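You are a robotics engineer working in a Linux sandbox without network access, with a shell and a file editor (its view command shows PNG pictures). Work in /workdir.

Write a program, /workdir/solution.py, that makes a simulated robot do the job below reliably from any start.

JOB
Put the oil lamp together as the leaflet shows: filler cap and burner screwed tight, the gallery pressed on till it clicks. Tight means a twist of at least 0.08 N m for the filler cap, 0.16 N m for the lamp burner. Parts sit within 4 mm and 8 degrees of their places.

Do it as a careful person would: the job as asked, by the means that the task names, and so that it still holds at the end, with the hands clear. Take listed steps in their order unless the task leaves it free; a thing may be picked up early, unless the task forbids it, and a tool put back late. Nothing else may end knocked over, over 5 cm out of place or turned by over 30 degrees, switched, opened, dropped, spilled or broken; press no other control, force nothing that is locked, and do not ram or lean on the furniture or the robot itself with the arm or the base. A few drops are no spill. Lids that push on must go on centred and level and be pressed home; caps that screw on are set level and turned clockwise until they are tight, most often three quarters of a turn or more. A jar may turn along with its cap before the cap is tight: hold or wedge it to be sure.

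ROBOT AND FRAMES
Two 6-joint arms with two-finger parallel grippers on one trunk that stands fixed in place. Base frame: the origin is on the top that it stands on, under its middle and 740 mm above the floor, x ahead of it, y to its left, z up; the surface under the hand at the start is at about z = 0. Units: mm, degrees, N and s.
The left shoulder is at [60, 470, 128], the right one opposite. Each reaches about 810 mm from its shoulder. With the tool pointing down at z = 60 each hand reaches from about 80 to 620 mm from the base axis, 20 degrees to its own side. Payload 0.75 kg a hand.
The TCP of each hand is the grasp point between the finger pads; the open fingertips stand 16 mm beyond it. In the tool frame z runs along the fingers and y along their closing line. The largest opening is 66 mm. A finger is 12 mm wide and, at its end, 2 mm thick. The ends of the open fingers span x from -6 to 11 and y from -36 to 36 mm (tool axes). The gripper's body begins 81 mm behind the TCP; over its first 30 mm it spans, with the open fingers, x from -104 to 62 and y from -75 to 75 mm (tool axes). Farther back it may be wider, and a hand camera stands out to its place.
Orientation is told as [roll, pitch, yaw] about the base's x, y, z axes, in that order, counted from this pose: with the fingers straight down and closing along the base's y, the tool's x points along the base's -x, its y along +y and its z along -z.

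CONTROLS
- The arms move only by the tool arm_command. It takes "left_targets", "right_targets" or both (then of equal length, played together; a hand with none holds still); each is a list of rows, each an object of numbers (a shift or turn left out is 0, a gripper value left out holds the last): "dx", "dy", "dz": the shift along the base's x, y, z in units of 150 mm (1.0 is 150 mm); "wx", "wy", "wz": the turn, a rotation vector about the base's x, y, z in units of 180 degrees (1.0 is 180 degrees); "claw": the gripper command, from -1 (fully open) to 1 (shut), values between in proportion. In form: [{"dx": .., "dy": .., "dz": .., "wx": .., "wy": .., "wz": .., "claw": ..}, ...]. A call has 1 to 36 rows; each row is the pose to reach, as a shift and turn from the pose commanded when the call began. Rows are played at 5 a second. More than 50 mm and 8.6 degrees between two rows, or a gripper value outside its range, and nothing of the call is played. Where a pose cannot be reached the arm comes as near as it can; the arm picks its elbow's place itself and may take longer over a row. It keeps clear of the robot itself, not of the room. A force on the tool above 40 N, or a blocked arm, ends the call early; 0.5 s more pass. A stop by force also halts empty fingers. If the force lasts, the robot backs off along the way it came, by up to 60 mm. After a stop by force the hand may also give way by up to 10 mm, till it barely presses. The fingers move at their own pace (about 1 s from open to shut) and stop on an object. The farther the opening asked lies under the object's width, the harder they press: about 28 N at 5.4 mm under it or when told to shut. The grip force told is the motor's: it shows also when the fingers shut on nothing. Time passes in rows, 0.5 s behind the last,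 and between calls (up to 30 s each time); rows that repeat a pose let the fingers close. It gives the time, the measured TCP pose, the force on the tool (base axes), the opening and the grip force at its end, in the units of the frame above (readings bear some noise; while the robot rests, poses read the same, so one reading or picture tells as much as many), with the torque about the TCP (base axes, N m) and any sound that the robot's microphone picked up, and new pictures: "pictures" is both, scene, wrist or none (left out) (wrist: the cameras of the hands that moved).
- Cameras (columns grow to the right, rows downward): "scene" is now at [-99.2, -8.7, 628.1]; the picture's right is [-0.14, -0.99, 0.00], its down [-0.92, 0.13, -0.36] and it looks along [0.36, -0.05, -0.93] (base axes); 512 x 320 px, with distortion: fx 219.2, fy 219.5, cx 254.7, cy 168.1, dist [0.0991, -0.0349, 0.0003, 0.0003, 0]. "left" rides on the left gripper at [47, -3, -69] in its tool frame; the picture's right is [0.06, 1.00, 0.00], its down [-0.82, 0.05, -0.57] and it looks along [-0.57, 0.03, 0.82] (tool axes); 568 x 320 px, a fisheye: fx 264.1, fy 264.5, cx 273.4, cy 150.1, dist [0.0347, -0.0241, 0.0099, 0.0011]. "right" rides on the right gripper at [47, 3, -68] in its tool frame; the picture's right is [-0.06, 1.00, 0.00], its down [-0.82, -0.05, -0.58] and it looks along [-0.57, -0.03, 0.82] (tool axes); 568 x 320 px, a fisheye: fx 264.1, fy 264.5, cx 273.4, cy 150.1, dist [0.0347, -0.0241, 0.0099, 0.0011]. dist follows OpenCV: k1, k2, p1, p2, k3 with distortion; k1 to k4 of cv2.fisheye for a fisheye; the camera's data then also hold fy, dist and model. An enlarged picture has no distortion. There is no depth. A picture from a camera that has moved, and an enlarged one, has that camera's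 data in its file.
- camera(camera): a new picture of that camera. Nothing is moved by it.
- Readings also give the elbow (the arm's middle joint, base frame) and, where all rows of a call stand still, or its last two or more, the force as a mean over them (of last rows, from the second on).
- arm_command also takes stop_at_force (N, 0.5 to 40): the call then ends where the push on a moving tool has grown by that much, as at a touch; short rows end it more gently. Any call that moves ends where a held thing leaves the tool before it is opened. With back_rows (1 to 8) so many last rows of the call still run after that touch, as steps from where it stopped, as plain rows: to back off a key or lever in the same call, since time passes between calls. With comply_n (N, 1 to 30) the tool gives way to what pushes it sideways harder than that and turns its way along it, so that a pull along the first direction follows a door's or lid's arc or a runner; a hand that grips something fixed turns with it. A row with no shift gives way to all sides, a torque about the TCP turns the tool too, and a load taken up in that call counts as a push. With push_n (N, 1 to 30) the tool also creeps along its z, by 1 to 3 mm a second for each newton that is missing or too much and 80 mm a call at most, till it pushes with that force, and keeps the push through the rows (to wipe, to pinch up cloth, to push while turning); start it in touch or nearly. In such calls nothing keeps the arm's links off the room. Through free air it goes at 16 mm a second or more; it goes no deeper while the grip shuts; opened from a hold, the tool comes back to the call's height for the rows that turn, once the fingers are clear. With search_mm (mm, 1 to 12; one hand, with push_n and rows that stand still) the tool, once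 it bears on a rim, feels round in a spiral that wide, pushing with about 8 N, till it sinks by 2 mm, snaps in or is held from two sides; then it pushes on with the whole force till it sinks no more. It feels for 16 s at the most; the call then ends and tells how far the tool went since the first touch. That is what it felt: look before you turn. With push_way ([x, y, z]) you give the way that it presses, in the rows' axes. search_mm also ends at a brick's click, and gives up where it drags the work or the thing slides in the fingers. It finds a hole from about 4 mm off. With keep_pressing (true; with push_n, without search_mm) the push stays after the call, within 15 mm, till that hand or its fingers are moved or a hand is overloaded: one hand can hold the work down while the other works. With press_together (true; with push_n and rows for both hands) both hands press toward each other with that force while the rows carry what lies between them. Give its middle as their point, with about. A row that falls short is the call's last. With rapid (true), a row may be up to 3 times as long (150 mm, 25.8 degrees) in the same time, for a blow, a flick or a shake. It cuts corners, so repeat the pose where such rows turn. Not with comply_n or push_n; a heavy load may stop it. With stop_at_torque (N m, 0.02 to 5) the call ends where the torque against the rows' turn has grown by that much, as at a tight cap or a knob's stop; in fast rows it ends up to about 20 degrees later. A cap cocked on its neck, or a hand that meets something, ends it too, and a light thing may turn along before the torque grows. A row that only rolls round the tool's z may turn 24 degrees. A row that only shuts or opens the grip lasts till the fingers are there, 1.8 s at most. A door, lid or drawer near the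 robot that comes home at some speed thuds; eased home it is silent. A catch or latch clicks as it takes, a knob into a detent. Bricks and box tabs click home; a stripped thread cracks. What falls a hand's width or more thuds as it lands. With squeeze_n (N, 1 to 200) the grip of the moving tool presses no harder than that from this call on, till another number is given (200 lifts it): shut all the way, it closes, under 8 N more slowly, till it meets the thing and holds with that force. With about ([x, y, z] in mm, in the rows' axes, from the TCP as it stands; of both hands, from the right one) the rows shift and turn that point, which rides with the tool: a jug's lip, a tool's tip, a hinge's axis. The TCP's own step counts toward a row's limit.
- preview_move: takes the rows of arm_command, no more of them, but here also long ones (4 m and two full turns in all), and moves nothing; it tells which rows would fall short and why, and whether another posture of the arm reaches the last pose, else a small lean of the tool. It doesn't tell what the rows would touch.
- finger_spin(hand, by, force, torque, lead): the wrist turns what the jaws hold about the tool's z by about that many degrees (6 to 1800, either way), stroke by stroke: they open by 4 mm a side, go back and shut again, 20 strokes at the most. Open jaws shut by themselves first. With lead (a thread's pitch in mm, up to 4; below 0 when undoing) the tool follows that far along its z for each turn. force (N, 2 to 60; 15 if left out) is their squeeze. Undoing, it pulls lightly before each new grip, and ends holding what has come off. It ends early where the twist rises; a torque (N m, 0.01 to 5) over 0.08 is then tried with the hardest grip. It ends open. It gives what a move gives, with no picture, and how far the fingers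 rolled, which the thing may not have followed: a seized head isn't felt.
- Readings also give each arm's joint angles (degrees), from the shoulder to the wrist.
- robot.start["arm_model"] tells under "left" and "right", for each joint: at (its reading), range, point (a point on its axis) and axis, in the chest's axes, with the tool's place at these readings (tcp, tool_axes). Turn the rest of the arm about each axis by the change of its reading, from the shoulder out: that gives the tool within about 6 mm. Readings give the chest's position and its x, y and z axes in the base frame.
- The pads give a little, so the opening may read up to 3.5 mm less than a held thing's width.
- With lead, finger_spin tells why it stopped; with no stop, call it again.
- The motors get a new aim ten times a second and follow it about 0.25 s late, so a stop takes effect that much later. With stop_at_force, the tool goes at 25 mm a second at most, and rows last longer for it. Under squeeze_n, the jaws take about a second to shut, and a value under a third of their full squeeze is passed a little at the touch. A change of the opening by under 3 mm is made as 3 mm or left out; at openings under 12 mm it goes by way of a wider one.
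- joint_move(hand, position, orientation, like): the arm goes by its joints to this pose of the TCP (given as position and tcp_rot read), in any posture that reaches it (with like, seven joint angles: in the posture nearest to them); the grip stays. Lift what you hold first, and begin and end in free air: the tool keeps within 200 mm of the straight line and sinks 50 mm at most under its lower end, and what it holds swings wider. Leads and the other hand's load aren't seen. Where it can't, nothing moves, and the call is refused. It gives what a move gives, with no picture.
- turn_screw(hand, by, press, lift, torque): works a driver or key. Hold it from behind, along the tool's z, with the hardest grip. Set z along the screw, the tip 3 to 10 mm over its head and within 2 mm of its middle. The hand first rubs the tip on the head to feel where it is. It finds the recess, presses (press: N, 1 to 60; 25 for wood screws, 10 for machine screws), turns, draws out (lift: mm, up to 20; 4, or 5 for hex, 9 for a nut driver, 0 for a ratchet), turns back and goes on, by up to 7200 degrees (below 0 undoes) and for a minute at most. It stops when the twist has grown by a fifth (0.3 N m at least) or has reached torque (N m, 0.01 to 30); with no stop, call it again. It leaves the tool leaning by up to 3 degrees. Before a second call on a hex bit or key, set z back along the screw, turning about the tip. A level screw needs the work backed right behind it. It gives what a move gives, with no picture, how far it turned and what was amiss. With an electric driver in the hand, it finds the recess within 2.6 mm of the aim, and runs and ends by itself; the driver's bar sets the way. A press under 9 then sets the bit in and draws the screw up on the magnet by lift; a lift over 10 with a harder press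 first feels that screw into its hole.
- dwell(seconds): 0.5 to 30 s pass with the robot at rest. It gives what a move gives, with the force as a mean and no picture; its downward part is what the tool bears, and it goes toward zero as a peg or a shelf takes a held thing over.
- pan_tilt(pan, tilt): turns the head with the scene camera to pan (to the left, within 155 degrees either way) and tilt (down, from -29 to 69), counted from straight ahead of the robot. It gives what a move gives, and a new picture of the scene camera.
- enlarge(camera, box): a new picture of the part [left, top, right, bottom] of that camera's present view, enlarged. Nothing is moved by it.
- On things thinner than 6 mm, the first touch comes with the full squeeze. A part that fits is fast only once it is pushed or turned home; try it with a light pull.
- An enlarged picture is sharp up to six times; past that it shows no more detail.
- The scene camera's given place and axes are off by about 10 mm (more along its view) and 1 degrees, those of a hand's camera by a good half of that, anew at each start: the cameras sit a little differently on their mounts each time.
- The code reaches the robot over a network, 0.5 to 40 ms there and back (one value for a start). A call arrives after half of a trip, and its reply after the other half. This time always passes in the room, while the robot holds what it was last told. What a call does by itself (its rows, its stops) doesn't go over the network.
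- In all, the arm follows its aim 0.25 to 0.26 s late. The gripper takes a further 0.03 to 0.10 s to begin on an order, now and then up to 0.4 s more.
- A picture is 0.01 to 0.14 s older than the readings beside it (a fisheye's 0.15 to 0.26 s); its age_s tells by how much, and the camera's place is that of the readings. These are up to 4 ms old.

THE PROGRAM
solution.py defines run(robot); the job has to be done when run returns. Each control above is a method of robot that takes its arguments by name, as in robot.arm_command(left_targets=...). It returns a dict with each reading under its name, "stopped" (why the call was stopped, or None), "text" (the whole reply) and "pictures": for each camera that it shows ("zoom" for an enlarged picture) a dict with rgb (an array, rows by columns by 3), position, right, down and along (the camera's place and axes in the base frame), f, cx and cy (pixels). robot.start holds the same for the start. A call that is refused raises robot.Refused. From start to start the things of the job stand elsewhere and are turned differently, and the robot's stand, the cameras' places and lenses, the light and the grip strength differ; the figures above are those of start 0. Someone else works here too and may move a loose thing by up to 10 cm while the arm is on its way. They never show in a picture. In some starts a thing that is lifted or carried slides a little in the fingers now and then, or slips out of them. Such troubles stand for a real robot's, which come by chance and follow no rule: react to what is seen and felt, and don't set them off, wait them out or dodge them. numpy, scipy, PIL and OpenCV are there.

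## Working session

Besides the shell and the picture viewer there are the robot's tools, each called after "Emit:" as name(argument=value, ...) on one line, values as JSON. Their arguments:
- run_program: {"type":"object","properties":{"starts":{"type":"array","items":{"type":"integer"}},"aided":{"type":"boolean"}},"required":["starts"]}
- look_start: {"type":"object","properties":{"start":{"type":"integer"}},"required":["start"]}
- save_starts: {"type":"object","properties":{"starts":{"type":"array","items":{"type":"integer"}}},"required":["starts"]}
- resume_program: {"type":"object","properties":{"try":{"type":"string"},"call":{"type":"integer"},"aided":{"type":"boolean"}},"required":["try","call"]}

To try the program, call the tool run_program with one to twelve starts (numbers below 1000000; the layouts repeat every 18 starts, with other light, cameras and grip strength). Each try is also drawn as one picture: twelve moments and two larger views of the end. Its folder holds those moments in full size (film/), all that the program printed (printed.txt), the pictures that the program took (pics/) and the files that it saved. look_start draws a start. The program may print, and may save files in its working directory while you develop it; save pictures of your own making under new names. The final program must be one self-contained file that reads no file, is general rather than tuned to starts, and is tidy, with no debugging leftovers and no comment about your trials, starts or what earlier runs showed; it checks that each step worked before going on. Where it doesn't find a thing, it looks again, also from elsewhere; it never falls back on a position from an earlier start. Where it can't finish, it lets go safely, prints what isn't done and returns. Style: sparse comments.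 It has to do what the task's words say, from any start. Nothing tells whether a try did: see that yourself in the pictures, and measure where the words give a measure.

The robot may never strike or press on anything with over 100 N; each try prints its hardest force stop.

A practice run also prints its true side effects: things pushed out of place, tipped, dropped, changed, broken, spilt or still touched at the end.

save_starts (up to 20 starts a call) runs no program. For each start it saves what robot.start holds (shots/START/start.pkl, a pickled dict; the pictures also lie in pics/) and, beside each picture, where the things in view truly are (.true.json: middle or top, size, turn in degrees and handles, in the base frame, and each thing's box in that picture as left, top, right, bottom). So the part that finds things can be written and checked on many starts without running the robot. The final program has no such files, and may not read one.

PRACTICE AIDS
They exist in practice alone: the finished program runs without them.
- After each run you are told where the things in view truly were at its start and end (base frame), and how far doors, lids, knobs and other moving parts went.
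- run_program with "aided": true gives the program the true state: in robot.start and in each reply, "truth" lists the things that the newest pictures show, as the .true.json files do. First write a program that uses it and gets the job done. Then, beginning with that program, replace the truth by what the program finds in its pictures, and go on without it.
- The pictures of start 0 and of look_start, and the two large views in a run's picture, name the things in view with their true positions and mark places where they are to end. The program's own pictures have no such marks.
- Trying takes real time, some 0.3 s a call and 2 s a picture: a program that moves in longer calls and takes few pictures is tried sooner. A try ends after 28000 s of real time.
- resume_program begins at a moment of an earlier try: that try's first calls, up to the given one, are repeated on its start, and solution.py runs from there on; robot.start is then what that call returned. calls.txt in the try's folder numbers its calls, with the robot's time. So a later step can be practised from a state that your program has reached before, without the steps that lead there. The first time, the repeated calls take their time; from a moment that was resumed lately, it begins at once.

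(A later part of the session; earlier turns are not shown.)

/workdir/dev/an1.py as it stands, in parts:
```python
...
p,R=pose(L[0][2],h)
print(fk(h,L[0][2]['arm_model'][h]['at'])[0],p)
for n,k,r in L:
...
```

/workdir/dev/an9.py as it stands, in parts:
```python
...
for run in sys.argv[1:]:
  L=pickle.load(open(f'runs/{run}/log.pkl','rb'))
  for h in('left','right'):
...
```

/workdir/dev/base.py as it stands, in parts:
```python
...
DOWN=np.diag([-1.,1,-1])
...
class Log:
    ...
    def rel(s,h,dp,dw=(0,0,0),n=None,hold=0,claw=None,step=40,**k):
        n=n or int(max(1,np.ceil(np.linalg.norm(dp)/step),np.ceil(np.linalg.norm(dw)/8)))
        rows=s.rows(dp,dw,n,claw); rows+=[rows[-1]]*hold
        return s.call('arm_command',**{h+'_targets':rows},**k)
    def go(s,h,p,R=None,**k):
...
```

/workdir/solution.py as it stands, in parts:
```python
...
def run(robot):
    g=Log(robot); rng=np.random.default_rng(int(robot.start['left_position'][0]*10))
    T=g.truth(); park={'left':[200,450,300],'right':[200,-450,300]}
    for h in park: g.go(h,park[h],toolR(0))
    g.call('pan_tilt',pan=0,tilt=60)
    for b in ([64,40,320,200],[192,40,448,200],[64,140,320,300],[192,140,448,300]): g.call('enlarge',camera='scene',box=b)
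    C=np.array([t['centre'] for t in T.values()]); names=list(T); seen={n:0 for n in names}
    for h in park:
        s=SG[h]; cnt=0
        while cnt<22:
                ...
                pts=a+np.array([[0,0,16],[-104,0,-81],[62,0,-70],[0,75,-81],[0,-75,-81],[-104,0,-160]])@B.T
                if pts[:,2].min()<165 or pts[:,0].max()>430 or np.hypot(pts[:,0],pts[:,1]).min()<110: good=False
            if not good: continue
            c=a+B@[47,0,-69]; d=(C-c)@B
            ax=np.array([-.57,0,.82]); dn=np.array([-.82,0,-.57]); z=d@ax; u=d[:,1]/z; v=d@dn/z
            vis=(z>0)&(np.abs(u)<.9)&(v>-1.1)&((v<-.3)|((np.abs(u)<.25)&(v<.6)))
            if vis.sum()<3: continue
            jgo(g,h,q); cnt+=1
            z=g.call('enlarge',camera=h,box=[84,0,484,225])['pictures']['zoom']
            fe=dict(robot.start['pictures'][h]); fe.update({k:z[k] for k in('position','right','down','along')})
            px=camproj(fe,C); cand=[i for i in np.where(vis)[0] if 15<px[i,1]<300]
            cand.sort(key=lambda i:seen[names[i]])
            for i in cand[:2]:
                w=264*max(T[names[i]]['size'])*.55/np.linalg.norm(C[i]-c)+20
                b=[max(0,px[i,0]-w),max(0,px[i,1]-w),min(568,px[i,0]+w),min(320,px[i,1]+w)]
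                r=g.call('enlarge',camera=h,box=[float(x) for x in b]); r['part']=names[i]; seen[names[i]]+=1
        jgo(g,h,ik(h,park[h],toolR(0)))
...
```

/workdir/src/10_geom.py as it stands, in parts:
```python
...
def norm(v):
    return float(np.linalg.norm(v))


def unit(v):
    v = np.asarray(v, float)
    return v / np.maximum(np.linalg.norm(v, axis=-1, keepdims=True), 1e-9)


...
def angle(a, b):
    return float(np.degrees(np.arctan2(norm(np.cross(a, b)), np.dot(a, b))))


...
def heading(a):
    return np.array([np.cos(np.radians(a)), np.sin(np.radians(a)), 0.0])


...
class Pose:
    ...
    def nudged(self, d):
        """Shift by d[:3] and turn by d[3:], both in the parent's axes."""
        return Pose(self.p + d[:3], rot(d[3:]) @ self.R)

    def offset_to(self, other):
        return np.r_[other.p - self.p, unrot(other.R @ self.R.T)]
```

```bash
cd /workdir
cat > src/20_arm.py <<'E'


# ---------------------------------------------------------------- arms

SIDES = {"left": 1, "right": -1}
UPPER = np.array([60.0, 0.0, 300.0])
FOREARM, HAND = 300.0, 200.0
LIMITS = np.array([[-150, 150], [-60, 70], [13, 172], [-175, 175], [12, 126], [-175, 175]], float)
FULL_OPEN = 66.0


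def about(axis, degrees):
    """Rotations about one coordinate axis, for any number of angles."""
    a = np.radians(degrees)
    i, j = (axis + 1) % 3, (axis + 2) % 3
    R = np.zeros(np.shape(a) + (3, 3))
    R[..., axis, axis] = 1
    R[..., i, i] = R[..., j, j] = np.cos(a)
    R[..., j, i] = np.sin(a)
    R[..., i, j] = -np.sin(a)
    return R


def links(side, q):
    """TCP, tool axes, joint points and joint axes, from the shoulder."""
    q = np.moveaxis(np.asarray(q, float), -1, 0)
    waist = about(2, -side * q[0])
    elbow = waist @ about(1, q[1]) @ UPPER
    fore = waist @ about(1, q[1] + q[2]) @ about(2, -side * q[3])
    wrist = elbow + FOREARM * fore[..., 2]
    R = fore @ about(1, q[4]) @ about(2, -side * q[5])
    points = np.stack([0 * elbow, 0 * elbow, elbow, wrist, wrist, wrist], -2)
    axes = np.stack([-side * waist[..., 2], waist[..., 1], waist[..., 1],
                     -side * fore[..., 2], fore[..., 1], -side * R[..., 2]], -2)
    return wrist + HAND * R[..., 2], R, points, axes


def forward(side, q):
    return Pose(*links(side, q)[:2])


def inverse(side, p, R):
    """Joint angles for TCP poses given from the shoulder; NaN where out of reach."""
    w = p - HAND * R[..., 2]
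    waist = np.degrees(np.arctan2(w[..., 1], w[..., 0]))
    upper, crook = norm(UPPER), np.degrees(np.arctan2(UPPER[0], UPPER[2]))
    c = ((w * w).sum(-1) - upper ** 2 - FOREARM ** 2) / (2 * upper * FOREARM)
    bend = np.arccos(np.where(np.abs(c) < 1, c, np.nan))
    lean = np.degrees(np.arctan2(np.hypot(w[..., 0], w[..., 1]), w[..., 2])
                      - np.arctan2(FOREARM * np.sin(bend), upper + FOREARM * c))
    bend = np.degrees(bend)
    M = np.swapaxes(about(2, waist) @ about(1, lean + bend), -1, -2) @ R
    twist = np.degrees(np.arctan2(M[..., 1, 2], M[..., 0, 2]))
    pitch = np.degrees(np.arccos(np.clip(M[..., 2, 2], -1, 1)))
    roll = np.degrees(np.arctan2(M[..., 2, 1], -M[..., 2, 0]))
    return np.stack([-side * waist, lean - crook, bend + crook, -side * twist, pitch, -side * roll], -1)


def slack(q):
    """Degrees left to the nearest joint limit."""
    return np.nan_to_num(np.minimum(q - LIMITS[:, 0], LIMITS[:, 1] - q).min(-1), nan=-99.0)


class Arm:
    """Plays joint paths as rows, leading each joint by its sag and its friction."""

    def __init__(self, link, name):
        self.link, self.name, self.side = link, name, SIDES[name]
        model = link.state["arm_model"][name]
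        self.shoulder = np.array(link.state["chest position"]) + model["point"][1]
        self.lead = np.zeros(6)
        self.load = 0.0

    def reading(self, key):
        return np.array(self.link.state[f"{self.name}_{key}"], float)

    @property
    def opening(self):
        return float(self.reading("opening"))

    @property
    def pose(self):
        R = Rotation.from_euler("xyz", self.reading("tcp_rot"), degrees=True).as_matrix()
        return Pose(self.reading("position"), R @ DOWN)

    @property
    def q(self):
        return self.joints_at(self.pose)

    def joints_at(self, pose):
        coarse = np.delete(self.reading("joint angles"), 2)
        fine = inverse(self.side, pose.p - self.shoulder, pose.R)
        return fine if np.all(np.abs(fine - coarse) < 3) else coarse

    def give(self, q):
        """Sag and half the friction band of each joint, in degrees."""
        tcp, _, points, axes = links(self.side, q)
        out = np.cross(axes[1], Z)
        elbow, wrist, tip = points[2] @ out, points[3] @ out, tcp @ out
        weight = 0.0098 * self.load
        at_elbow = 0.0115 * (wrist - elbow) + 0.003 * (tip - wrist) + weight * (tip - elbow)
        at_shoulder = at_elbow + (0.0188 + weight) * elbow
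        sag = np.array([0, -0.2 * at_shoulder, -0.12 * at_elbow, 0, 0, 0])
        return sag, np.array([0.12, 0.38 + 0.09 * abs(at_shoulder), 0.35, 0.18, 0.22, 0.17])

    def play(self, path, hold=2, opening=None, **options):
        """Follow joint angles, one set a row. Returns why it stopped, if it did."""
        before = last = self.q
        aim = before + self.give(before)[0] + self.lead
        lead, way, aims = self.lead, np.zeros(6), []
        for q in path:
            sag, band = self.give(q)
            moving = np.abs(q - last) > 0.04
            way = np.where(moving, np.sign(q - last), way)
            last = np.where(moving, q, last)
            lead = np.where(way != 0, way * band, lead)
            aims.append(q + sag + lead)
        poses = self.spaced([forward(self.side, a) for a in [aim] + aims])
        poses += poses[-1:] * hold
        while len(poses) > 1:
            n = 36 if max(norm(poses[0].offset_to(p)[3:]) for p in poses[:37]) < 170 else 18
            stopped = self.send([poses[0].offset_to(p) for p in poses[1:n + 1]], opening, **options)
            if stopped:
                return stopped
            poses = poses[n:]
        sag, band = self.give(self.q)
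        slid = (way != 0) & ((np.abs(self.q - before) > 0.25) | (np.abs(self.q - path[-1]) < 0.05))
        self.lead = np.where(slid, way * band, np.clip(aims[-1] - sag - self.q, -band, band))
        return None

    @staticmethod
    def spaced(poses):
        out = poses[:1]
        for a, b in zip(poses, poses[1:]):
            d = a.offset_to(b)
            n = int(max(norm(d[:3]) / 49, norm(d[3:]) / 8.4)) + 1
            out += [a.nudged(d * (i + 1) / n) for i in range(n)]
        return out

    def send(self, steps, opening=None, **options):
        rows = [dict(zip(("dx", "dy", "dz", "wx", "wy", "wz"), map(float, np.r_[d[:3] / 150, d[3:] / 180])))
                for d in steps]
        if opening is not None:
            for row in rows:
                row["claw"] = float(np.clip(1 - 2 * opening / FULL_OPEN, -1, 1))
        reply = self.link.call("arm_command", **{f"{self.name}_targets": rows}, **options)
        if reply["stopped"] or "push_n" in options:
            self.lead = np.zeros(6)
        return reply["stopped"]

    def jaws(self, opening, **options):
        return self.send([np.zeros(6)] * 2, opening, **options)

    def paced(self, path, speed=40.0):
        """Resample a dense joint path into rows that start and end gently."""
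        path = np.vstack([self.q, path])
        tcp, R = links(self.side, path)[:2]
        cos = (np.einsum("nij,nij->n", R[1:], R[:-1]) - 1) / 2
        cost = np.maximum.reduce([np.linalg.norm(np.diff(tcp, axis=0), axis=1) / speed,
                                  np.degrees(np.arccos(np.clip(cos, -1, 1))) / min(8.0, speed / 3),
                                  np.abs(np.diff(path, axis=0)).max(1) / 12])
        s = np.r_[0, np.cumsum(cost + 1e-9)]
        n = int(np.ceil(s[-1])) + (2 if s[-1] > 0.5 else 0)
        pace = np.minimum(1, 0.35 * np.minimum(np.arange(n) + 1, n - np.arange(n)))
        at = np.cumsum(pace) / pace.sum() * s[-1]
        return np.stack([np.interp(at, s, column) for column in path.T], 1)


class Link:
    """The robot, and its latest readings."""

    def __init__(self, robot):
        self.robot = robot
        self.state = dict(robot.start)

    def call(self, control, **arguments):
        reply = getattr(self.robot, control)(**arguments)
        self.state.update({k: v for k, v in reply.items() if k != "pictures"})
        return reply
E
cat > src/30_vision.py <<'E'


# ---------------------------------------------------------------- shapes and pictures

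class Lathe:
    """A solid of revolution, from its (radius, height) profile."""

    def __init__(self, profile, at=(0, 0, 0), glass=False):
        self.a = np.array(profile, float)
        self.b = np.roll(self.a, -1, 0)
        along = unit(self.b - self.a)
        self.n = np.c_[along[:, 1], -along[:, 0]]
        self.crease = (self.n * np.roll(self.n, 1, 0)).sum(1) < 0.82
        self.at, self.glass = np.array(at, float), glass

    def edges(self, eye, step):
        """Points, tangents and whether on the outline, of what may show as edges from eye."""
        eye = eye - self.at
        rho, facing = max(np.hypot(*eye[:2]), 1e-6), np.arctan2(eye[1], eye[0])
        found = []
        for i, (r, z) in enumerate(self.a):
            n = self.n[i]
            if r > 0:
                count = int(np.clip(2 * np.pi * r / step, 16, 110))
                phi = (np.arange(count) + 0.37 * i) * 2 * np.pi / count
                one, two = [m[0] * (rho * np.cos(phi - facing) - r) + m[1] * (eye[2] - z) > 0
                            for m in (self.n[i - 1], n)]
                keep = (one != two) | (self.crease[i] & (one | self.glass))
                out = unit(n + self.n[i - 1])
                found += [(r, z, p, 0, 0, 1, *out, o) for p, o in zip(phi[keep], (one != two)[keep])]
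            cos = (r - n[1] * (eye[2] - z) / n[0]) / rho if n[0] > 0.05 else 1
            if abs(cos) < 1:
                d = self.b[i] - self.a[i]
                count = int(norm(d) / step + 0.6)
                found += [(*(self.a[i] + d * (j + 0.5) / count), facing + sign * np.arccos(cos), *unit(d), 0, *n, 1)
                          for j in range(count) for sign in (1, -1)]
        r, z, phi, dr, dz, round_, nr, nz, outline = np.array(found).T[:, :, None]
        radial, level = np.c_[np.cos(phi), np.sin(phi), 0 * phi], np.c_[-np.sin(phi), np.cos(phi), 0 * phi]
        return self.at + r * radial + z * Z, dr * radial + dz * Z + round_ * level, nr * radial + nz * Z, outline[:, 0]

    def hides(self, points, eye):
        if self.glass:
            return np.zeros(len(points), bool)
        P, D = points - self.at, unit(eye - points)
        nr, nz = self.n.T
        u, v = (self.n * self.a).sum(1) - nz * P[:, 2:], -nz * D[:, 2:]
        A = nr ** 2 * (D[:, :2] ** 2).sum(1)[:, None] - v * v
        B = nr ** 2 * (P[:, :2] * D[:, :2]).sum(1)[:, None] - u * v
        C = nr ** 2 * (P[:, :2] ** 2).sum(1)[:, None] - u * u
        A = np.where(np.abs(A) < 1e-12, 1e-12, A)
        root = np.sqrt(np.maximum(B * B - A * C, 0))
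        d = self.b - self.a
        hidden = np.zeros(len(P), bool)
        for t in ((root - B) / A, (-root - B) / A):
            Q = P[:, None] + t[..., None] * D[:, None]
            r, z = np.hypot(Q[..., 0], Q[..., 1]) - self.a[:, 0], Q[..., 2] - self.a[:, 1]
            f = (r * d[:, 0] + z * d[:, 1]) / (d * d).sum(1)
            hidden |= ((t > 1.0) & (t < norm(eye - self.at) + 100) & (f >= 0) & (f <= 1)
                       & (np.abs(r * nr + z * nz) < 0.05)).any(1)
        return hidden


class Lines:
    """Straight edges."""

    def __init__(self, *segments):
        self.segments = np.array(segments, float)

    def edges(self, eye, step):
        rows = [np.r_[a + (b - a) * (j + 0.5) / n, unit(b - a)]
                for a, b in self.segments for n in [max(2, int(norm(b - a) / step))] for j in range(n)]
        rows = np.array(rows)
        return rows[:, :3], rows[:, 3:], unit(eye - rows[:, :3]), np.ones(len(rows))

    def hides(self, points, eye):
        return np.zeros(len(points), bool)


def finger_edges(opening):
    outline = [((7.8, 0, 14.5), (-0.9, 0, 14.5)), ((-1.7, 0, 13), (-10, 0, -35)), ((9.3, 0, -25), (15, 0, -45))]
    return Lines(*[[(x, side * (opening / 2 + y), z) for x, y, z in ends] for ends in outline for side in (1, -1)])


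def behind_fingers(points, eye, opening):
    """Whether a finger stands between eye and points, all in the tool's frame."""
    hidden = np.zeros(len(points), bool)
    for side in (1, -1):
        normals = np.array([[0, 0, 1], [1, 0, 0.3], [-1, 0, 0.18], [0, -side, 0], [0, side, 0.36], [0, 0, -1]])
        limits = np.array([15.5, 13.8, 5.0, 0.3 - opening / 2, opening / 2 + 8.5, 85])
        start, rate = points @ normals.T - limits, (eye - points) @ normals.T
        t = -start / np.where(np.abs(rate) < 1e-9, 1e-9, rate)
        hidden |= np.where(rate < 0, t, 0).max(1) < np.where(rate >= 0, t, 1).min(1)
    return hidden


class View:
    """An undistorted picture and the camera's place as the robot reads it."""

    def __init__(self, camera, data):
        self.camera, self.rgb = camera, np.ascontiguousarray(data["rgb"])
        self.given = camera_pose(data)
        self.f, self.centre = data["f"], np.array([data["cx"], data["cy"]])
        self.size = np.array(self.rgb.shape[1::-1])
        smooth = cv2.GaussianBlur(self.rgb.astype(np.float32), (0, 0), 0.8)
        self.tint = smooth / (smooth.mean(2, keepdims=True) + 15)
        self.layers = np.dstack([np.sqrt(smooth.mean(2) + 10) * 22, (self.tint[..., 0] - self.tint[..., 2]) * 130,
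                                 (self.tint[..., 1] * 2 - self.tint[..., 0] - self.tint[..., 2]) * 70])
        self._grain = None

    def pixels(self, points):
        return points[..., :2] / np.maximum(points[..., 2:], 1e-3) * self.f + self.centre

    def rays(self, pixels):
        pixels = np.asarray(pixels, float)
        return np.concatenate([(pixels - self.centre) / self.f, np.ones(pixels.shape[:-1] + (1,))], -1)

    def inside(self, pixels, border=3):
        return ((pixels > border) & (pixels < self.size - 1 - border)).all(-1)

    def edges_across(self, pixels, normals, reach):
        """Offsets and strengths of the clearest edges along each normal."""
        d = np.arange(-reach - 1, reach + 1.01, 0.5)
        line = pixels[:, None] + d[:, None] * normals[:, None]
        sideways = np.c_[-normals[:, 1], normals[:, 0]][:, None]
        values = sum(sample(self.layers, line + s * sideways) for s in (-1.5, 0, 1.5)) / 3
        g = np.linalg.norm(values[:, 2:] - values[:, :-2], axis=2)
        low, mid, high = g[:, :-2], g[:, 1:-1], g[:, 2:]
        offset = d[2:-2] + 0.25 * (low - high) / np.minimum(low - 2 * mid + high, -1e-6)
        peak = np.where((mid >= low) & (mid > high), mid, 0)
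        best = np.argsort(-peak, 1)[:, :6]
        peak, offset = np.take_along_axis(peak, best, 1), np.take_along_axis(offset, best, 1)
        return np.where(peak > 0, offset, 0), peak ** 2 / (peak ** 2 + 16)

    def grain(self, blur):
        """Direction of the edges near each pixel, as a vector of twice their angle."""
        if self._grain is None:
            gx, gy = (cv2.Sobel(self.layers, -1, i, 1 - i) / 8 for i in (1, 0))
            xx, xy, yy = gx * gx, gx * gy, gy * gy
            self._grain = 0
            for part in (slice(0, 1), slice(1, 3)):
                a, b, c = (m[..., part].sum(2) for m in (xx, xy, yy))
                self._grain = self._grain + np.dstack([a - c, 2 * b]) / (a + c + 20)[..., None]
        return cv2.GaussianBlur(self._grain, (0, 0), blur)


def camera_pose(data):
    U, _, V = np.linalg.svd(np.array([data["right"], data["down"], data["along"]], float).T)
    return Pose(data["position"], U @ V)


def sample(image, pixels, border=cv2.BORDER_REPLICATE):
    pixels = np.asarray(pixels, np.float32)
    return cv2.remap(image, pixels[..., 0], pixels[..., 1], cv2.INTER_LINEAR, borderMode=border)
E
cat > src/35_parts.py <<'E'


# ---------------------------------------------------------------- the parts

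FILLER = np.array([48.0, 0.0, 0.0])
SPOKES = Lines(*[[r * heading(a) + s * heading(a + 90) + 3.3 * Z for r in (23, 51)]
                 for a in (0, 120, 240) for s in (-2.5, 2.5)])
SHAPES = {
    "stand": [Lathe([(0, 0), (80, 0), (80, 5), (72.8, 11), (72, 26), (68.7, 26), (67, 10), (0, 10)])],
    "font": [Lathe([(0, 0), (62, 0), (66, 2.2), (66, 35), (64.8, 38), (19, 45), (19, 60), (14.3, 60), (14.3, 44),
                    (0, 44)])],
    "cap": [Lathe([(0, 0), (12.4, 0), (12.4, 13), (6, 14.5), (0, 15)])],
    "burner": [Lathe([(0, 0), (12.5, 0), (13.8, 1.5), (13.8, 8), (21.8, 8), (21.8, 24), (16, 24), (16, 42),
                      (14.6, 43.5), (7.6, 43.5), (7.6, 67), (6.7, 68), (5, 68), (4.5, 50), (0, 50)])],
    "ring": [Lathe([(52, 0), (63, 0), (63, 12.3), (61.3, 12.3), (59.7, 3.3), (52, 3.3)]),
             Lathe([(16.5, 0), (21.1, 0), (21.1, 10), (16.5, 10)])],
    "wick": [Lathe([(8, 0), (11.1, 0), (11.1, 24.5), (10.5, 25.7), (8, 25.7)])],
    "spreader": [Lathe([(0, 0), (3, 0), (4, 1), (4, 18), (7, 18), (7, 31), (9.5, 31), (9.5, 32.5), (0, 32.5)])],
    "gallery": [Lathe([(16, 0), (23.5, 0), (24.6, 5), (25.4, 10), (25.7, 28), (24, 28), (22.5, 17), (22, 13.2),
                       (12.4, 13.2), (12.4, 10), (16, 10)])],
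    "chimney": [Lathe([(19.5, 0), (21, 0), (21, 17), (22.8, 30), (25, 43), (24.5, 54), (21.7, 66), (18.2, 88),
                       (17.6, 105), (17, 150), (15.2, 150), (16.5, 86), (23.5, 45), (19.5, 16)], glass=True)],
    "shade": [Lathe([(55.7, 0), (58.4, 0), (58.4, 12), (57.7, 23), (56.2, 31), (51.4, 43.5), (47.2, 52), (42, 60),
                     (35.3, 65.5), (30, 69.5), (30, 88), (27, 88), (27, 68), (50, 42)])],
}
RADIUS = {name: max(s.a[:, 0].max() for s in shapes if isinstance(s, Lathe)) for name, shapes in SHAPES.items()}
HEIGHT = {name: max(s.a[:, 1].max() for s in shapes if isinstance(s, Lathe)) for name, shapes in SHAPES.items()}
E
cat > src/40_belief.py <<'E'


# ---------------------------------------------------------------- what is where

PLAY = np.array([0.04, 0.06, 0.06, 0.12, 0.12, 0.15])


def twist_columns(points, axes):
    return np.c_[np.cross(points, axes), axes].T * np.pi / 180


class Belief:
    """A Kalman filter over the errors of arms and cameras and the poses of the parts, fed by picture edges."""

    def __init__(self, link, arms):
        self.arms = arms
        self.value, self.parent, self.slot = {}, {}, {}
        self.P = np.zeros((0, 0))
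        self.mount, self.posture = {}, {}
        self.put("head", Pose(), [8, 8, 14, 1, 1, 1])
        for name, arm in arms.items():
            self.mount[name] = arm.pose.inv @ camera_pose(link.robot.start["pictures"][name])
            self.posture[name] = arm.q
            self.put(name + " base", Pose(arm.shoulder), [10, 5, 3, 0.3, 0.3, 0.1])
            self.put(name + " joints", np.zeros(6), [0.5, 0.6, 0.6, 2, 2.5, 3])
            self.put(name + " play", np.zeros(6), PLAY)
            self.put(name + " eye", self.mount[name], [5, 5, 10, 0.6, 0.6, 0.6])
        self.rng = np.random.default_rng(0)

    def put(self, name, value, sigma, parent=None):
        """Start an estimate afresh; sigma is six deviations or a covariance."""
        if name not in self.slot:
            self.slot[name] = slice(len(self.P), len(self.P) + 6)
            self.P = np.pad(self.P, (0, 6))
        s = self.slot[name]
        self.P[s, :] = self.P[:, s] = 0
        self.P[s, s] = np.diag(np.square(sigma)) if np.ndim(sigma) == 1 else sigma
        self.value[name], self.parent[name] = value, parent

    def doubt(self, name, sigma):
        s = self.slot[name]
        self.P[s, s] += np.diag(np.square(sigma)) if np.ndim(sigma) == 1 else sigma

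    def forget(self, name):
        self.value.pop(name, None)

    @property
    def parts(self):
        return [name for name in SHAPES if name in self.value]

    def holder(self, name):
        while name is not None and name not in self.arms:
            name = self.parent[name]
        return name

    def error(self, hand):
        return self.value[hand + " joints"] + self.value[hand + " play"]

    def pose(self, name):
        """Pose of a part or of a hand's tool in the base frame."""
        if name in self.arms:
            return self.value[name + " base"] @ forward(SIDES[name], self.posture[name] + self.error(name))
        parent = self.parent[name]
        return self.value[name] if parent is None else self.pose(parent) @ self.value[name]

    def joints(self, hand, p, R):
        """The readings at which a tool truly has these poses."""
        base = self.value[hand + " base"].inv
        return inverse(SIDES[hand], base @ p, base.R @ R) - self.error(hand)

    def follow(self, hand, q):
        """Take new joint readings; the play in the joints changes as they turn."""
        kept = np.exp(-np.abs(q - self.posture[hand]).max() / 25)
        s = self.slot[hand + " play"]
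        self.value[hand + " play"] = self.value[hand + " play"] * kept
        self.P[s, :] *= kept
        self.P[:, s] *= kept
        self.doubt(hand + " play", PLAY * np.sqrt(1 - kept ** 2))
        self.posture[hand] = q

    def eye(self, camera, given=None):
        return given @ self.value["head"] if camera == "scene" else self.pose(camera) @ self.value[camera + " eye"]

    def block_twists(self, name, frame):
        G = np.zeros((6, len(self.P)))
        origin = frame @ self.value[name].p
        G[:, self.slot[name]] = np.c_[np.r_[frame.R, np.zeros((3, 3))], twist_columns(origin, frame.R.T)]
        return G

    def twists(self, name):
        """How a part or tool moves in the base frame with each number of the state."""
        if name in self.arms:
            base = self.value[name + " base"]
            _, _, points, axes = links(SIDES[name], self.posture[name] + self.error(name))
            G = self.block_twists(name + " base", Pose())
            for block in (" joints", " play"):
                G[:, self.slot[name + block]] = twist_columns(base @ points, axes @ base.R.T)
            return G
        parent = self.parent[name]
        if parent is None:
            return self.block_twists(name, Pose())
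        return self.twists(parent) + self.block_twists(name, self.pose(parent))

    def eye_twists(self, view):
        if view.camera == "scene":
            return self.block_twists("head", view.given)
        return self.twists(view.camera) + self.block_twists(view.camera + " eye", self.pose(view.camera))

    def apply(self, values, step):
        self.value = {name: v.nudged(step[self.slot[name]]) if isinstance(v, Pose) else v + step[self.slot[name]]
                      for name, v in values.items()}

    def hidden(self, points, eye, own):
        hidden = np.zeros(len(points), bool)
        for name in self.parts:
            pose = self.pose(name)
            middle = pose @ (Z * HEIGHT[name] / 2)
            near = (np.linalg.norm(np.cross(unit(eye - points), middle - points), axis=1)
                    < np.hypot(RADIUS[name], HEIGHT[name] / 2) + 2) & ~hidden
            if near.any() and (name == own or own not in self.arms):
                local = pose.inv
                for shape in SHAPES[name]:
                    hidden[near] |= shape.hides(local @ points[near], local @ eye)
        for hand, arm in self.arms.items():
            if own != hand:
                local = self.pose(hand).inv
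                hidden |= behind_fingers(local @ points, local @ eye, arm.opening)
        return hidden

    def outline(self, view, name, spacing=5.0):
        """Visible edge points and tangents of a part, or of a hand's fingers, in its own frame."""
        eye, pose = self.eye(view.camera, view.given), self.pose(name)
        middle = eye.inv @ (pose @ (Z * HEIGHT.get(name, 0) / 2))
        reach = np.hypot(RADIUS.get(name, 50), HEIGHT.get(name, 50) / 2)
        if middle[2] < 25 or not view.inside(view.pixels(middle), -1.5 * reach * view.f / middle[2]):
            return np.zeros((0, 3)), np.zeros((0, 3))
        shapes = [finger_edges(self.arms[name].opening)] if name in self.arms else SHAPES[name]
        step = max(spacing * middle[2] / view.f, reach / 25)
        P, T, out, _ = (np.concatenate(x) for x in zip(*[s.edges(pose.inv @ eye.p, step) for s in shapes]))
        seen = (eye.inv @ pose) @ P
        keep = (seen[:, 2] > 20) & view.inside(view.pixels(seen))
        keep[keep] = ~self.hidden(pose @ (P + 0.2 * out)[keep], eye.p, name)
        if view.camera == "scene":
            keep[keep] = ~self.behind_robot(pose @ P[keep], eye.p)
        return P[keep], T[keep]

    def behind_robot(self, points, eye):
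        return np.zeros(len(points), bool)

    def project(self, view, name, P, T):
        """Pixels, edge normals, scale, and how the pixels move with a twist of the part."""
        eye, pose = self.eye(view.camera, view.given), self.pose(name)
        world = pose @ P
        Q = eye.inv @ world
        pixels, scale = view.pixels(Q), view.f / Q[:, 2]
        D = (np.eye(3)[:2] - (Q[:, :2] / Q[:, 2:])[:, :, None] * Z) * scale[:, None, None] @ eye.R.T
        along = unit(np.einsum("nij,nj->ni", D, T @ pose.R.T))
        return pixels, np.c_[along[:, 1], -along[:, 0]], scale, np.concatenate([D, np.cross(world[:, None], D)], 2)

    def search(self, view, names):
        """Move the estimates, within their doubt, to where the outlines best follow the picture's edges."""
        pixels, doubled, moves, weights = [], [], [], []
        for name in names:
            P, T = self.outline(view, name)
            if len(P) >= 8:
                pick = np.linspace(0, len(P) - 1, min(len(P), max(50, 260 // len(names)))).astype(int)
                u, n, _, D = self.project(view, name, P[pick], T[pick])
                pixels.append(u)
                doubled.append(np.c_[n[:, 0] ** 2 - n[:, 1] ** 2, 2 * n[:, 0] * n[:, 1]])
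                moves.append(D @ (self.twists(name) - self.eye_twists(view)))
                weights.append(np.full(len(u), min(len(P), 150) ** 0.5 / len(u)))
        if not pixels:
            return np.zeros(len(self.P))
        pixels, doubled, moves, weights = map(np.concatenate, (pixels, doubled, moves, weights))
        spread, basis = np.linalg.eigh(self.P)
        root = basis * np.sqrt(np.maximum(spread, 0))
        U, size, V = np.linalg.svd(moves.reshape(-1, len(self.P)) @ root, full_matrices=False)
        shift = size / np.sqrt(len(pixels))
        k = int((shift > 0.7).sum())
        if k == 0:
            return np.zeros(len(self.P))
        modes, shift = U[:, :k] * size[:k], shift[:k]
        crowd = self.rng.normal(size=(int(np.clip(40 * shift[0], 150, 1500)), k)) * 1.3
        crowd[0] = 0
        for blur in np.geomspace(np.clip(shift[0] / 4, 1.5, 4), 1.2, 7):
            at = pixels + (crowd @ modes.T).reshape(len(crowd), -1, 2)
            fit = (sample(view.grain(blur), at, cv2.BORDER_CONSTANT) * doubled).sum(2) @ weights
            best = crowd[np.argsort(0.025 * (crowd ** 2).sum(1) - fit * np.sqrt(blur))[:20]]
            jitter = self.rng.normal(size=(300, k)) * np.minimum(1.2 * blur / shift, 0.6)
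            crowd = np.vstack([best, np.repeat(best, 15, 0) + jitter * self.rng.uniform(0.3, 1.5, (300, 1))])
        return root @ V[:k].T @ best[0]

    def fit(self, view, names, prior, step):
        """Refine a step from the prior. Returns it, the information gained and each part's share of found edges."""
        info, support = np.zeros_like(self.P), {}
        for reach, sigmas in ((7, (3, 2, 1.4)), (4, (1.2, 0.8, 0.7))):
            self.apply(prior, step)
            found = {}
            for name in names:
                P, T = self.outline(view, name)
                if len(P) >= 8:
                    u, n, scale, _ = self.project(view, name, P, T)
                    loose = np.maximum(1, scale / 4)
                    found[name] = (P, T, u, n, loose, *view.edges_across(u, n, int(reach * loose.mean())))
            for sigma in sigmas:
                info, pull, support = np.zeros_like(self.P), np.zeros(len(self.P)), {}
                for name, (P, T, u0, n, loose, offsets, strengths) in found.items():
                    u, _, scale, D = self.project(view, name, P, T)
                    gaps = offsets - ((u - u0) * n).sum(1)[:, None]
                    odds = strengths * np.exp(-0.5 * (gaps / (sigma * loose)[:, None]) ** 2)
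                    gap, odds = gaps[np.arange(len(P)), odds.argmax(1)], odds.max(1)
                    w = odds / (odds + 0.15) / (0.4 ** 2 + (0.15 * scale) ** 2) * min(1, 30 / len(P))
                    J = np.einsum("ni,nij->nj", n, D) @ (self.twists(name) - self.eye_twists(view))
                    info += J.T @ (J * w[:, None])
                    pull += J.T @ (w * (gap + J @ step))
                    support[name] = (float(np.minimum(1, 2 * odds).mean()), len(P))
                step = self.P @ np.linalg.solve(np.eye(len(self.P)) + info @ self.P, pull)
                self.apply(prior, step)
        return step, info, support

    def observe(self, view, names, least=0.4):
        """Update from a picture. Returns the share of edges found for each part that was in view."""
        for hand, arm in self.arms.items():
            self.follow(hand, arm.joints_at(view.given @ self.mount[hand].inv) if hand == view.camera else arm.q)
        prior = dict(self.value)
        step, info, support = self.fit(view, names, prior, self.search(view, names))
        shares = {name: share for name, (share, _) in support.items()}
        good = [name for name in support if shares[name] >= least]
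        if good and len(good) < len(support):
            step, info, support = self.fit(view, good, prior, step)
            shares.update({name: share for name, (share, _) in support.items()})
        if good:
            self.P = np.linalg.solve(np.eye(len(self.P)) + self.P @ info, self.P)
            self.P = (self.P + self.P.T) / 2
        else:
            self.value = prior
        return shares
E
cat > build.py <<'E'
import glob,sys
src=''.join(open(f).read() for f in sorted(glob.glob('/workdir/src/*.py')))
open('/workdir/dev/lib.py','w').write(src)
if len(sys.argv)>1: open('/workdir/solution.py','w').write(src)
E
cat > dev/t1.py <<'E'
from lib import *
import pickle,time,sys
np.set_printoptions(precision=2,suppress=True,linewidth=200)
class Fake: pass
for run in sys.argv[1:]:
    L=pickle.load(open(f'runs/{run}/log.pkl','rb')); rb=Fake(); rb.start=L[0][2]; link=Link(rb); arms={h:Arm(link,h) for h in SIDES}; B=Belief(link,arms)
    T={t['name'].split()[-1]:t for t in L[0][2]['truth']}; rng=np.random.default_rng(1)
    for n in SHAPES:
        if n!='burner': B.put(n,Pose(np.r_[T[n]['centre'][:2],0]+np.r_[rng.normal(size=2)*5,0]),[8,8,.01,.01,.01,.01])
    cnt={}
    for i,(n,k,r) in enumerate(L):
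        link.state.update({a:b for a,b in r.items() if a!='pictures'})
        if n!='enlarge' or 'part' in r: continue
        h=k['camera']; cnt[h]=cnt.get(h,0)+1
        if cnt[h]>9: continue
        v=View(h,r['pictures']['zoom']); t0=time.time()
        if h!='scene':
            if cnt[h]==1: print('fingers',B.observe(v,[h]),B.mount[h].offset_to(B.value[h+' eye']))
            B.follow(h,arms[h].joints_at(v.given@B.mount[h].inv))
        e0=B.eye(h,v.given); s=B.observe(v,B.parts)
        print(h,e0.offset_to(B.eye(h,v.given)),' '.join(f'{a[:3]}{b:.2f}' for a,b in s.items()),round(time.time()-t0,1))
    for h in arms: print(h,B.mount[h].offset_to(B.value[h+' eye']),B.value[h+' joints'],B.value[h+' base'].p-arms[h].shoulder)
    print({n:(B.pose(n).p[:2]-T[n]['centre'][:2]).round(1).tolist() for n in B.parts})
E
python3 build.py; python3 dev/t1.py 007_start10
```

```text
scene [ 0.05 -4.32 -9.4   0.81 -0.44 -0.02] sta0.90 cap0.97 rin0.92 wic1.00 spr0.95 chi0.83 sha1.00 0.3
scene [-2.27  3.46  0.94 -0.17 -0.12 -0.3 ] sta0.90 cap0.97 wic1.00 spr0.93 chi0.82 sha0.79 0.1
scene [ 1.31 -2.38  1.78  0.01  0.2   0.11] sta0.92 fon0.91 cap0.95 rin0.92 wic0.93 gal0.92 sha0.97 0.2
scene [ 0.14  3.17  1.24 -0.17  0.07 -0.27] sta0.92 fon0.92 cap1.00 wic0.92 gal0.94 sha0.84 0.1
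fingers {'left': 0.974938658563183} [ 2.91  1.96 -4.16  0.89  0.64 -0.32]
left [-1.42  1.53 -5.17  1.85 -1.02 -1.1 ] sta0.82 fon0.90 cap1.00 rin0.78 wic0.67 gal0.85 sha0.90 0.4
left [ 5.1  -0.3   1.15  0.02 -0.58  0.64] sta0.96 fon0.83 cap0.88 rin0.96 wic0.77 gal0.74 0.3
left [ 0.23  1.03  0.05 -0.35 -0.46  0.3 ] sta0.88 fon0.88 cap0.85 rin0.94 wic0.67 gal0.61 0.3
left [ 0.4  -0.3  -0.31 -0.   -0.1   0.05] sta0.87 fon0.84 rin0.95 0.2
left [-0.06  0.73 -0.78  0.06  0.01  0.16] sta0.91 fon0.83 cap0.92 rin0.97 wic0.83 chi0.72 0.3
left [ 0.69  0.14  1.   -0.17 -0.06  0.19] sta0.98 fon0.87 cap1.00 rin0.76 wic0.68 spr0.86 gal0.75 chi0.73 sha0.72 0.3
left [ 0.61  0.69  0.07  0.05  0.04 -0.04] sta0.90 fon0.83 cap0.93 rin0.87 wic0.74 gal0.76 sha0.77 0.3
left [-0.4  -0.49 -0.02 -0.09  0.06 -0.01] sta0.94 fon0.82 cap0.90 rin0.87 wic0.69 spr0.64 0.3
left [0.38 0.73 0.39 0.08 0.04 0.12] sta0.91 fon0.88 cap0.87 rin0.91 wic0.78 spr0.89 gal0.62 chi0.80 sha0.77 0.3
fingers {'right': 0.9331583016861279} [ -3.03   3.45 -15.95  -0.49   0.1   -0.07]
right [-6.14  0.24 -1.18  3.38 -1.78  2.88] sta0.94 spr0.99 chi0.89 sha0.85 0.3
right [-1.01  0.71 -0.36 -0.09 -0.46 -0.31] sta0.91 fon0.98 cap1.00 wic0.99 spr0.91 gal0.82 chi0.89 sha0.82 0.3
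right [-0.69  1.37  1.29 -0.57  0.4  -0.04] sta0.91 fon1.00 spr0.95 gal0.84 chi0.90 sha0.82 0.3
right [ 0.92 -0.31  0.43 -0.33  0.18  0.15] sta0.96 fon0.91 cap1.00 rin0.94 wic0.96 gal0.87 sha0.89 0.3
right [ 0.07  0.2   0.6   0.09  0.04 -0.05] sta0.97 cap0.99 wic0.80 gal0.87 sha0.89 0.2
right [ 0.12 -0.69 -0.67 -0.18 -0.01 -0.05] sta0.83 spr0.99 gal0.89 chi0.91 sha0.85 0.2
right [ 0.01 -0.27  0.08  0.07 -0.02  0.06] sta0.97 fon0.90 cap0.99 rin0.96 wic0.93 spr0.93 gal0.88 chi0.85 sha0.87 0.3
right [-1.1  -0.35  0.32  0.1  -0.   -0.03] sta0.93 fon0.92 cap0.97 rin0.93 wic0.99 spr0.92 gal0.87 chi0.93 sha0.91 0.3
right [-0.08  0.21  0.03  0.08  0.13  0.09] sta0.94 spr0.96 chi0.86 sha0.87 0.2
left [ 3.47  1.62 -3.86  0.71  0.05 -0.45] [ 0.48  0.35  0.3  -0.68  0.57 -0.11] [ 5.31  1.84 -0.44]
right [ -3.22   5.53 -15.82   0.03  -0.01   1.11] [-0.31 -0.03 -0.22  1.72 -2.98 -4.41] [-12.17  -2.37   0.37]
{'stand': [0.6, 1.5], 'font': [1.6, 2.5], 'cap': [0.3, 2.1], 'ring': [1.5, 1.7], 'wick': [0.3, 2.4], 'spreader': [1.5, 0.7], 'gallery': [0.2, 2.7], 'chimney': [1.0, 0.4], 'shade': [-0.3, 0.9]}
```

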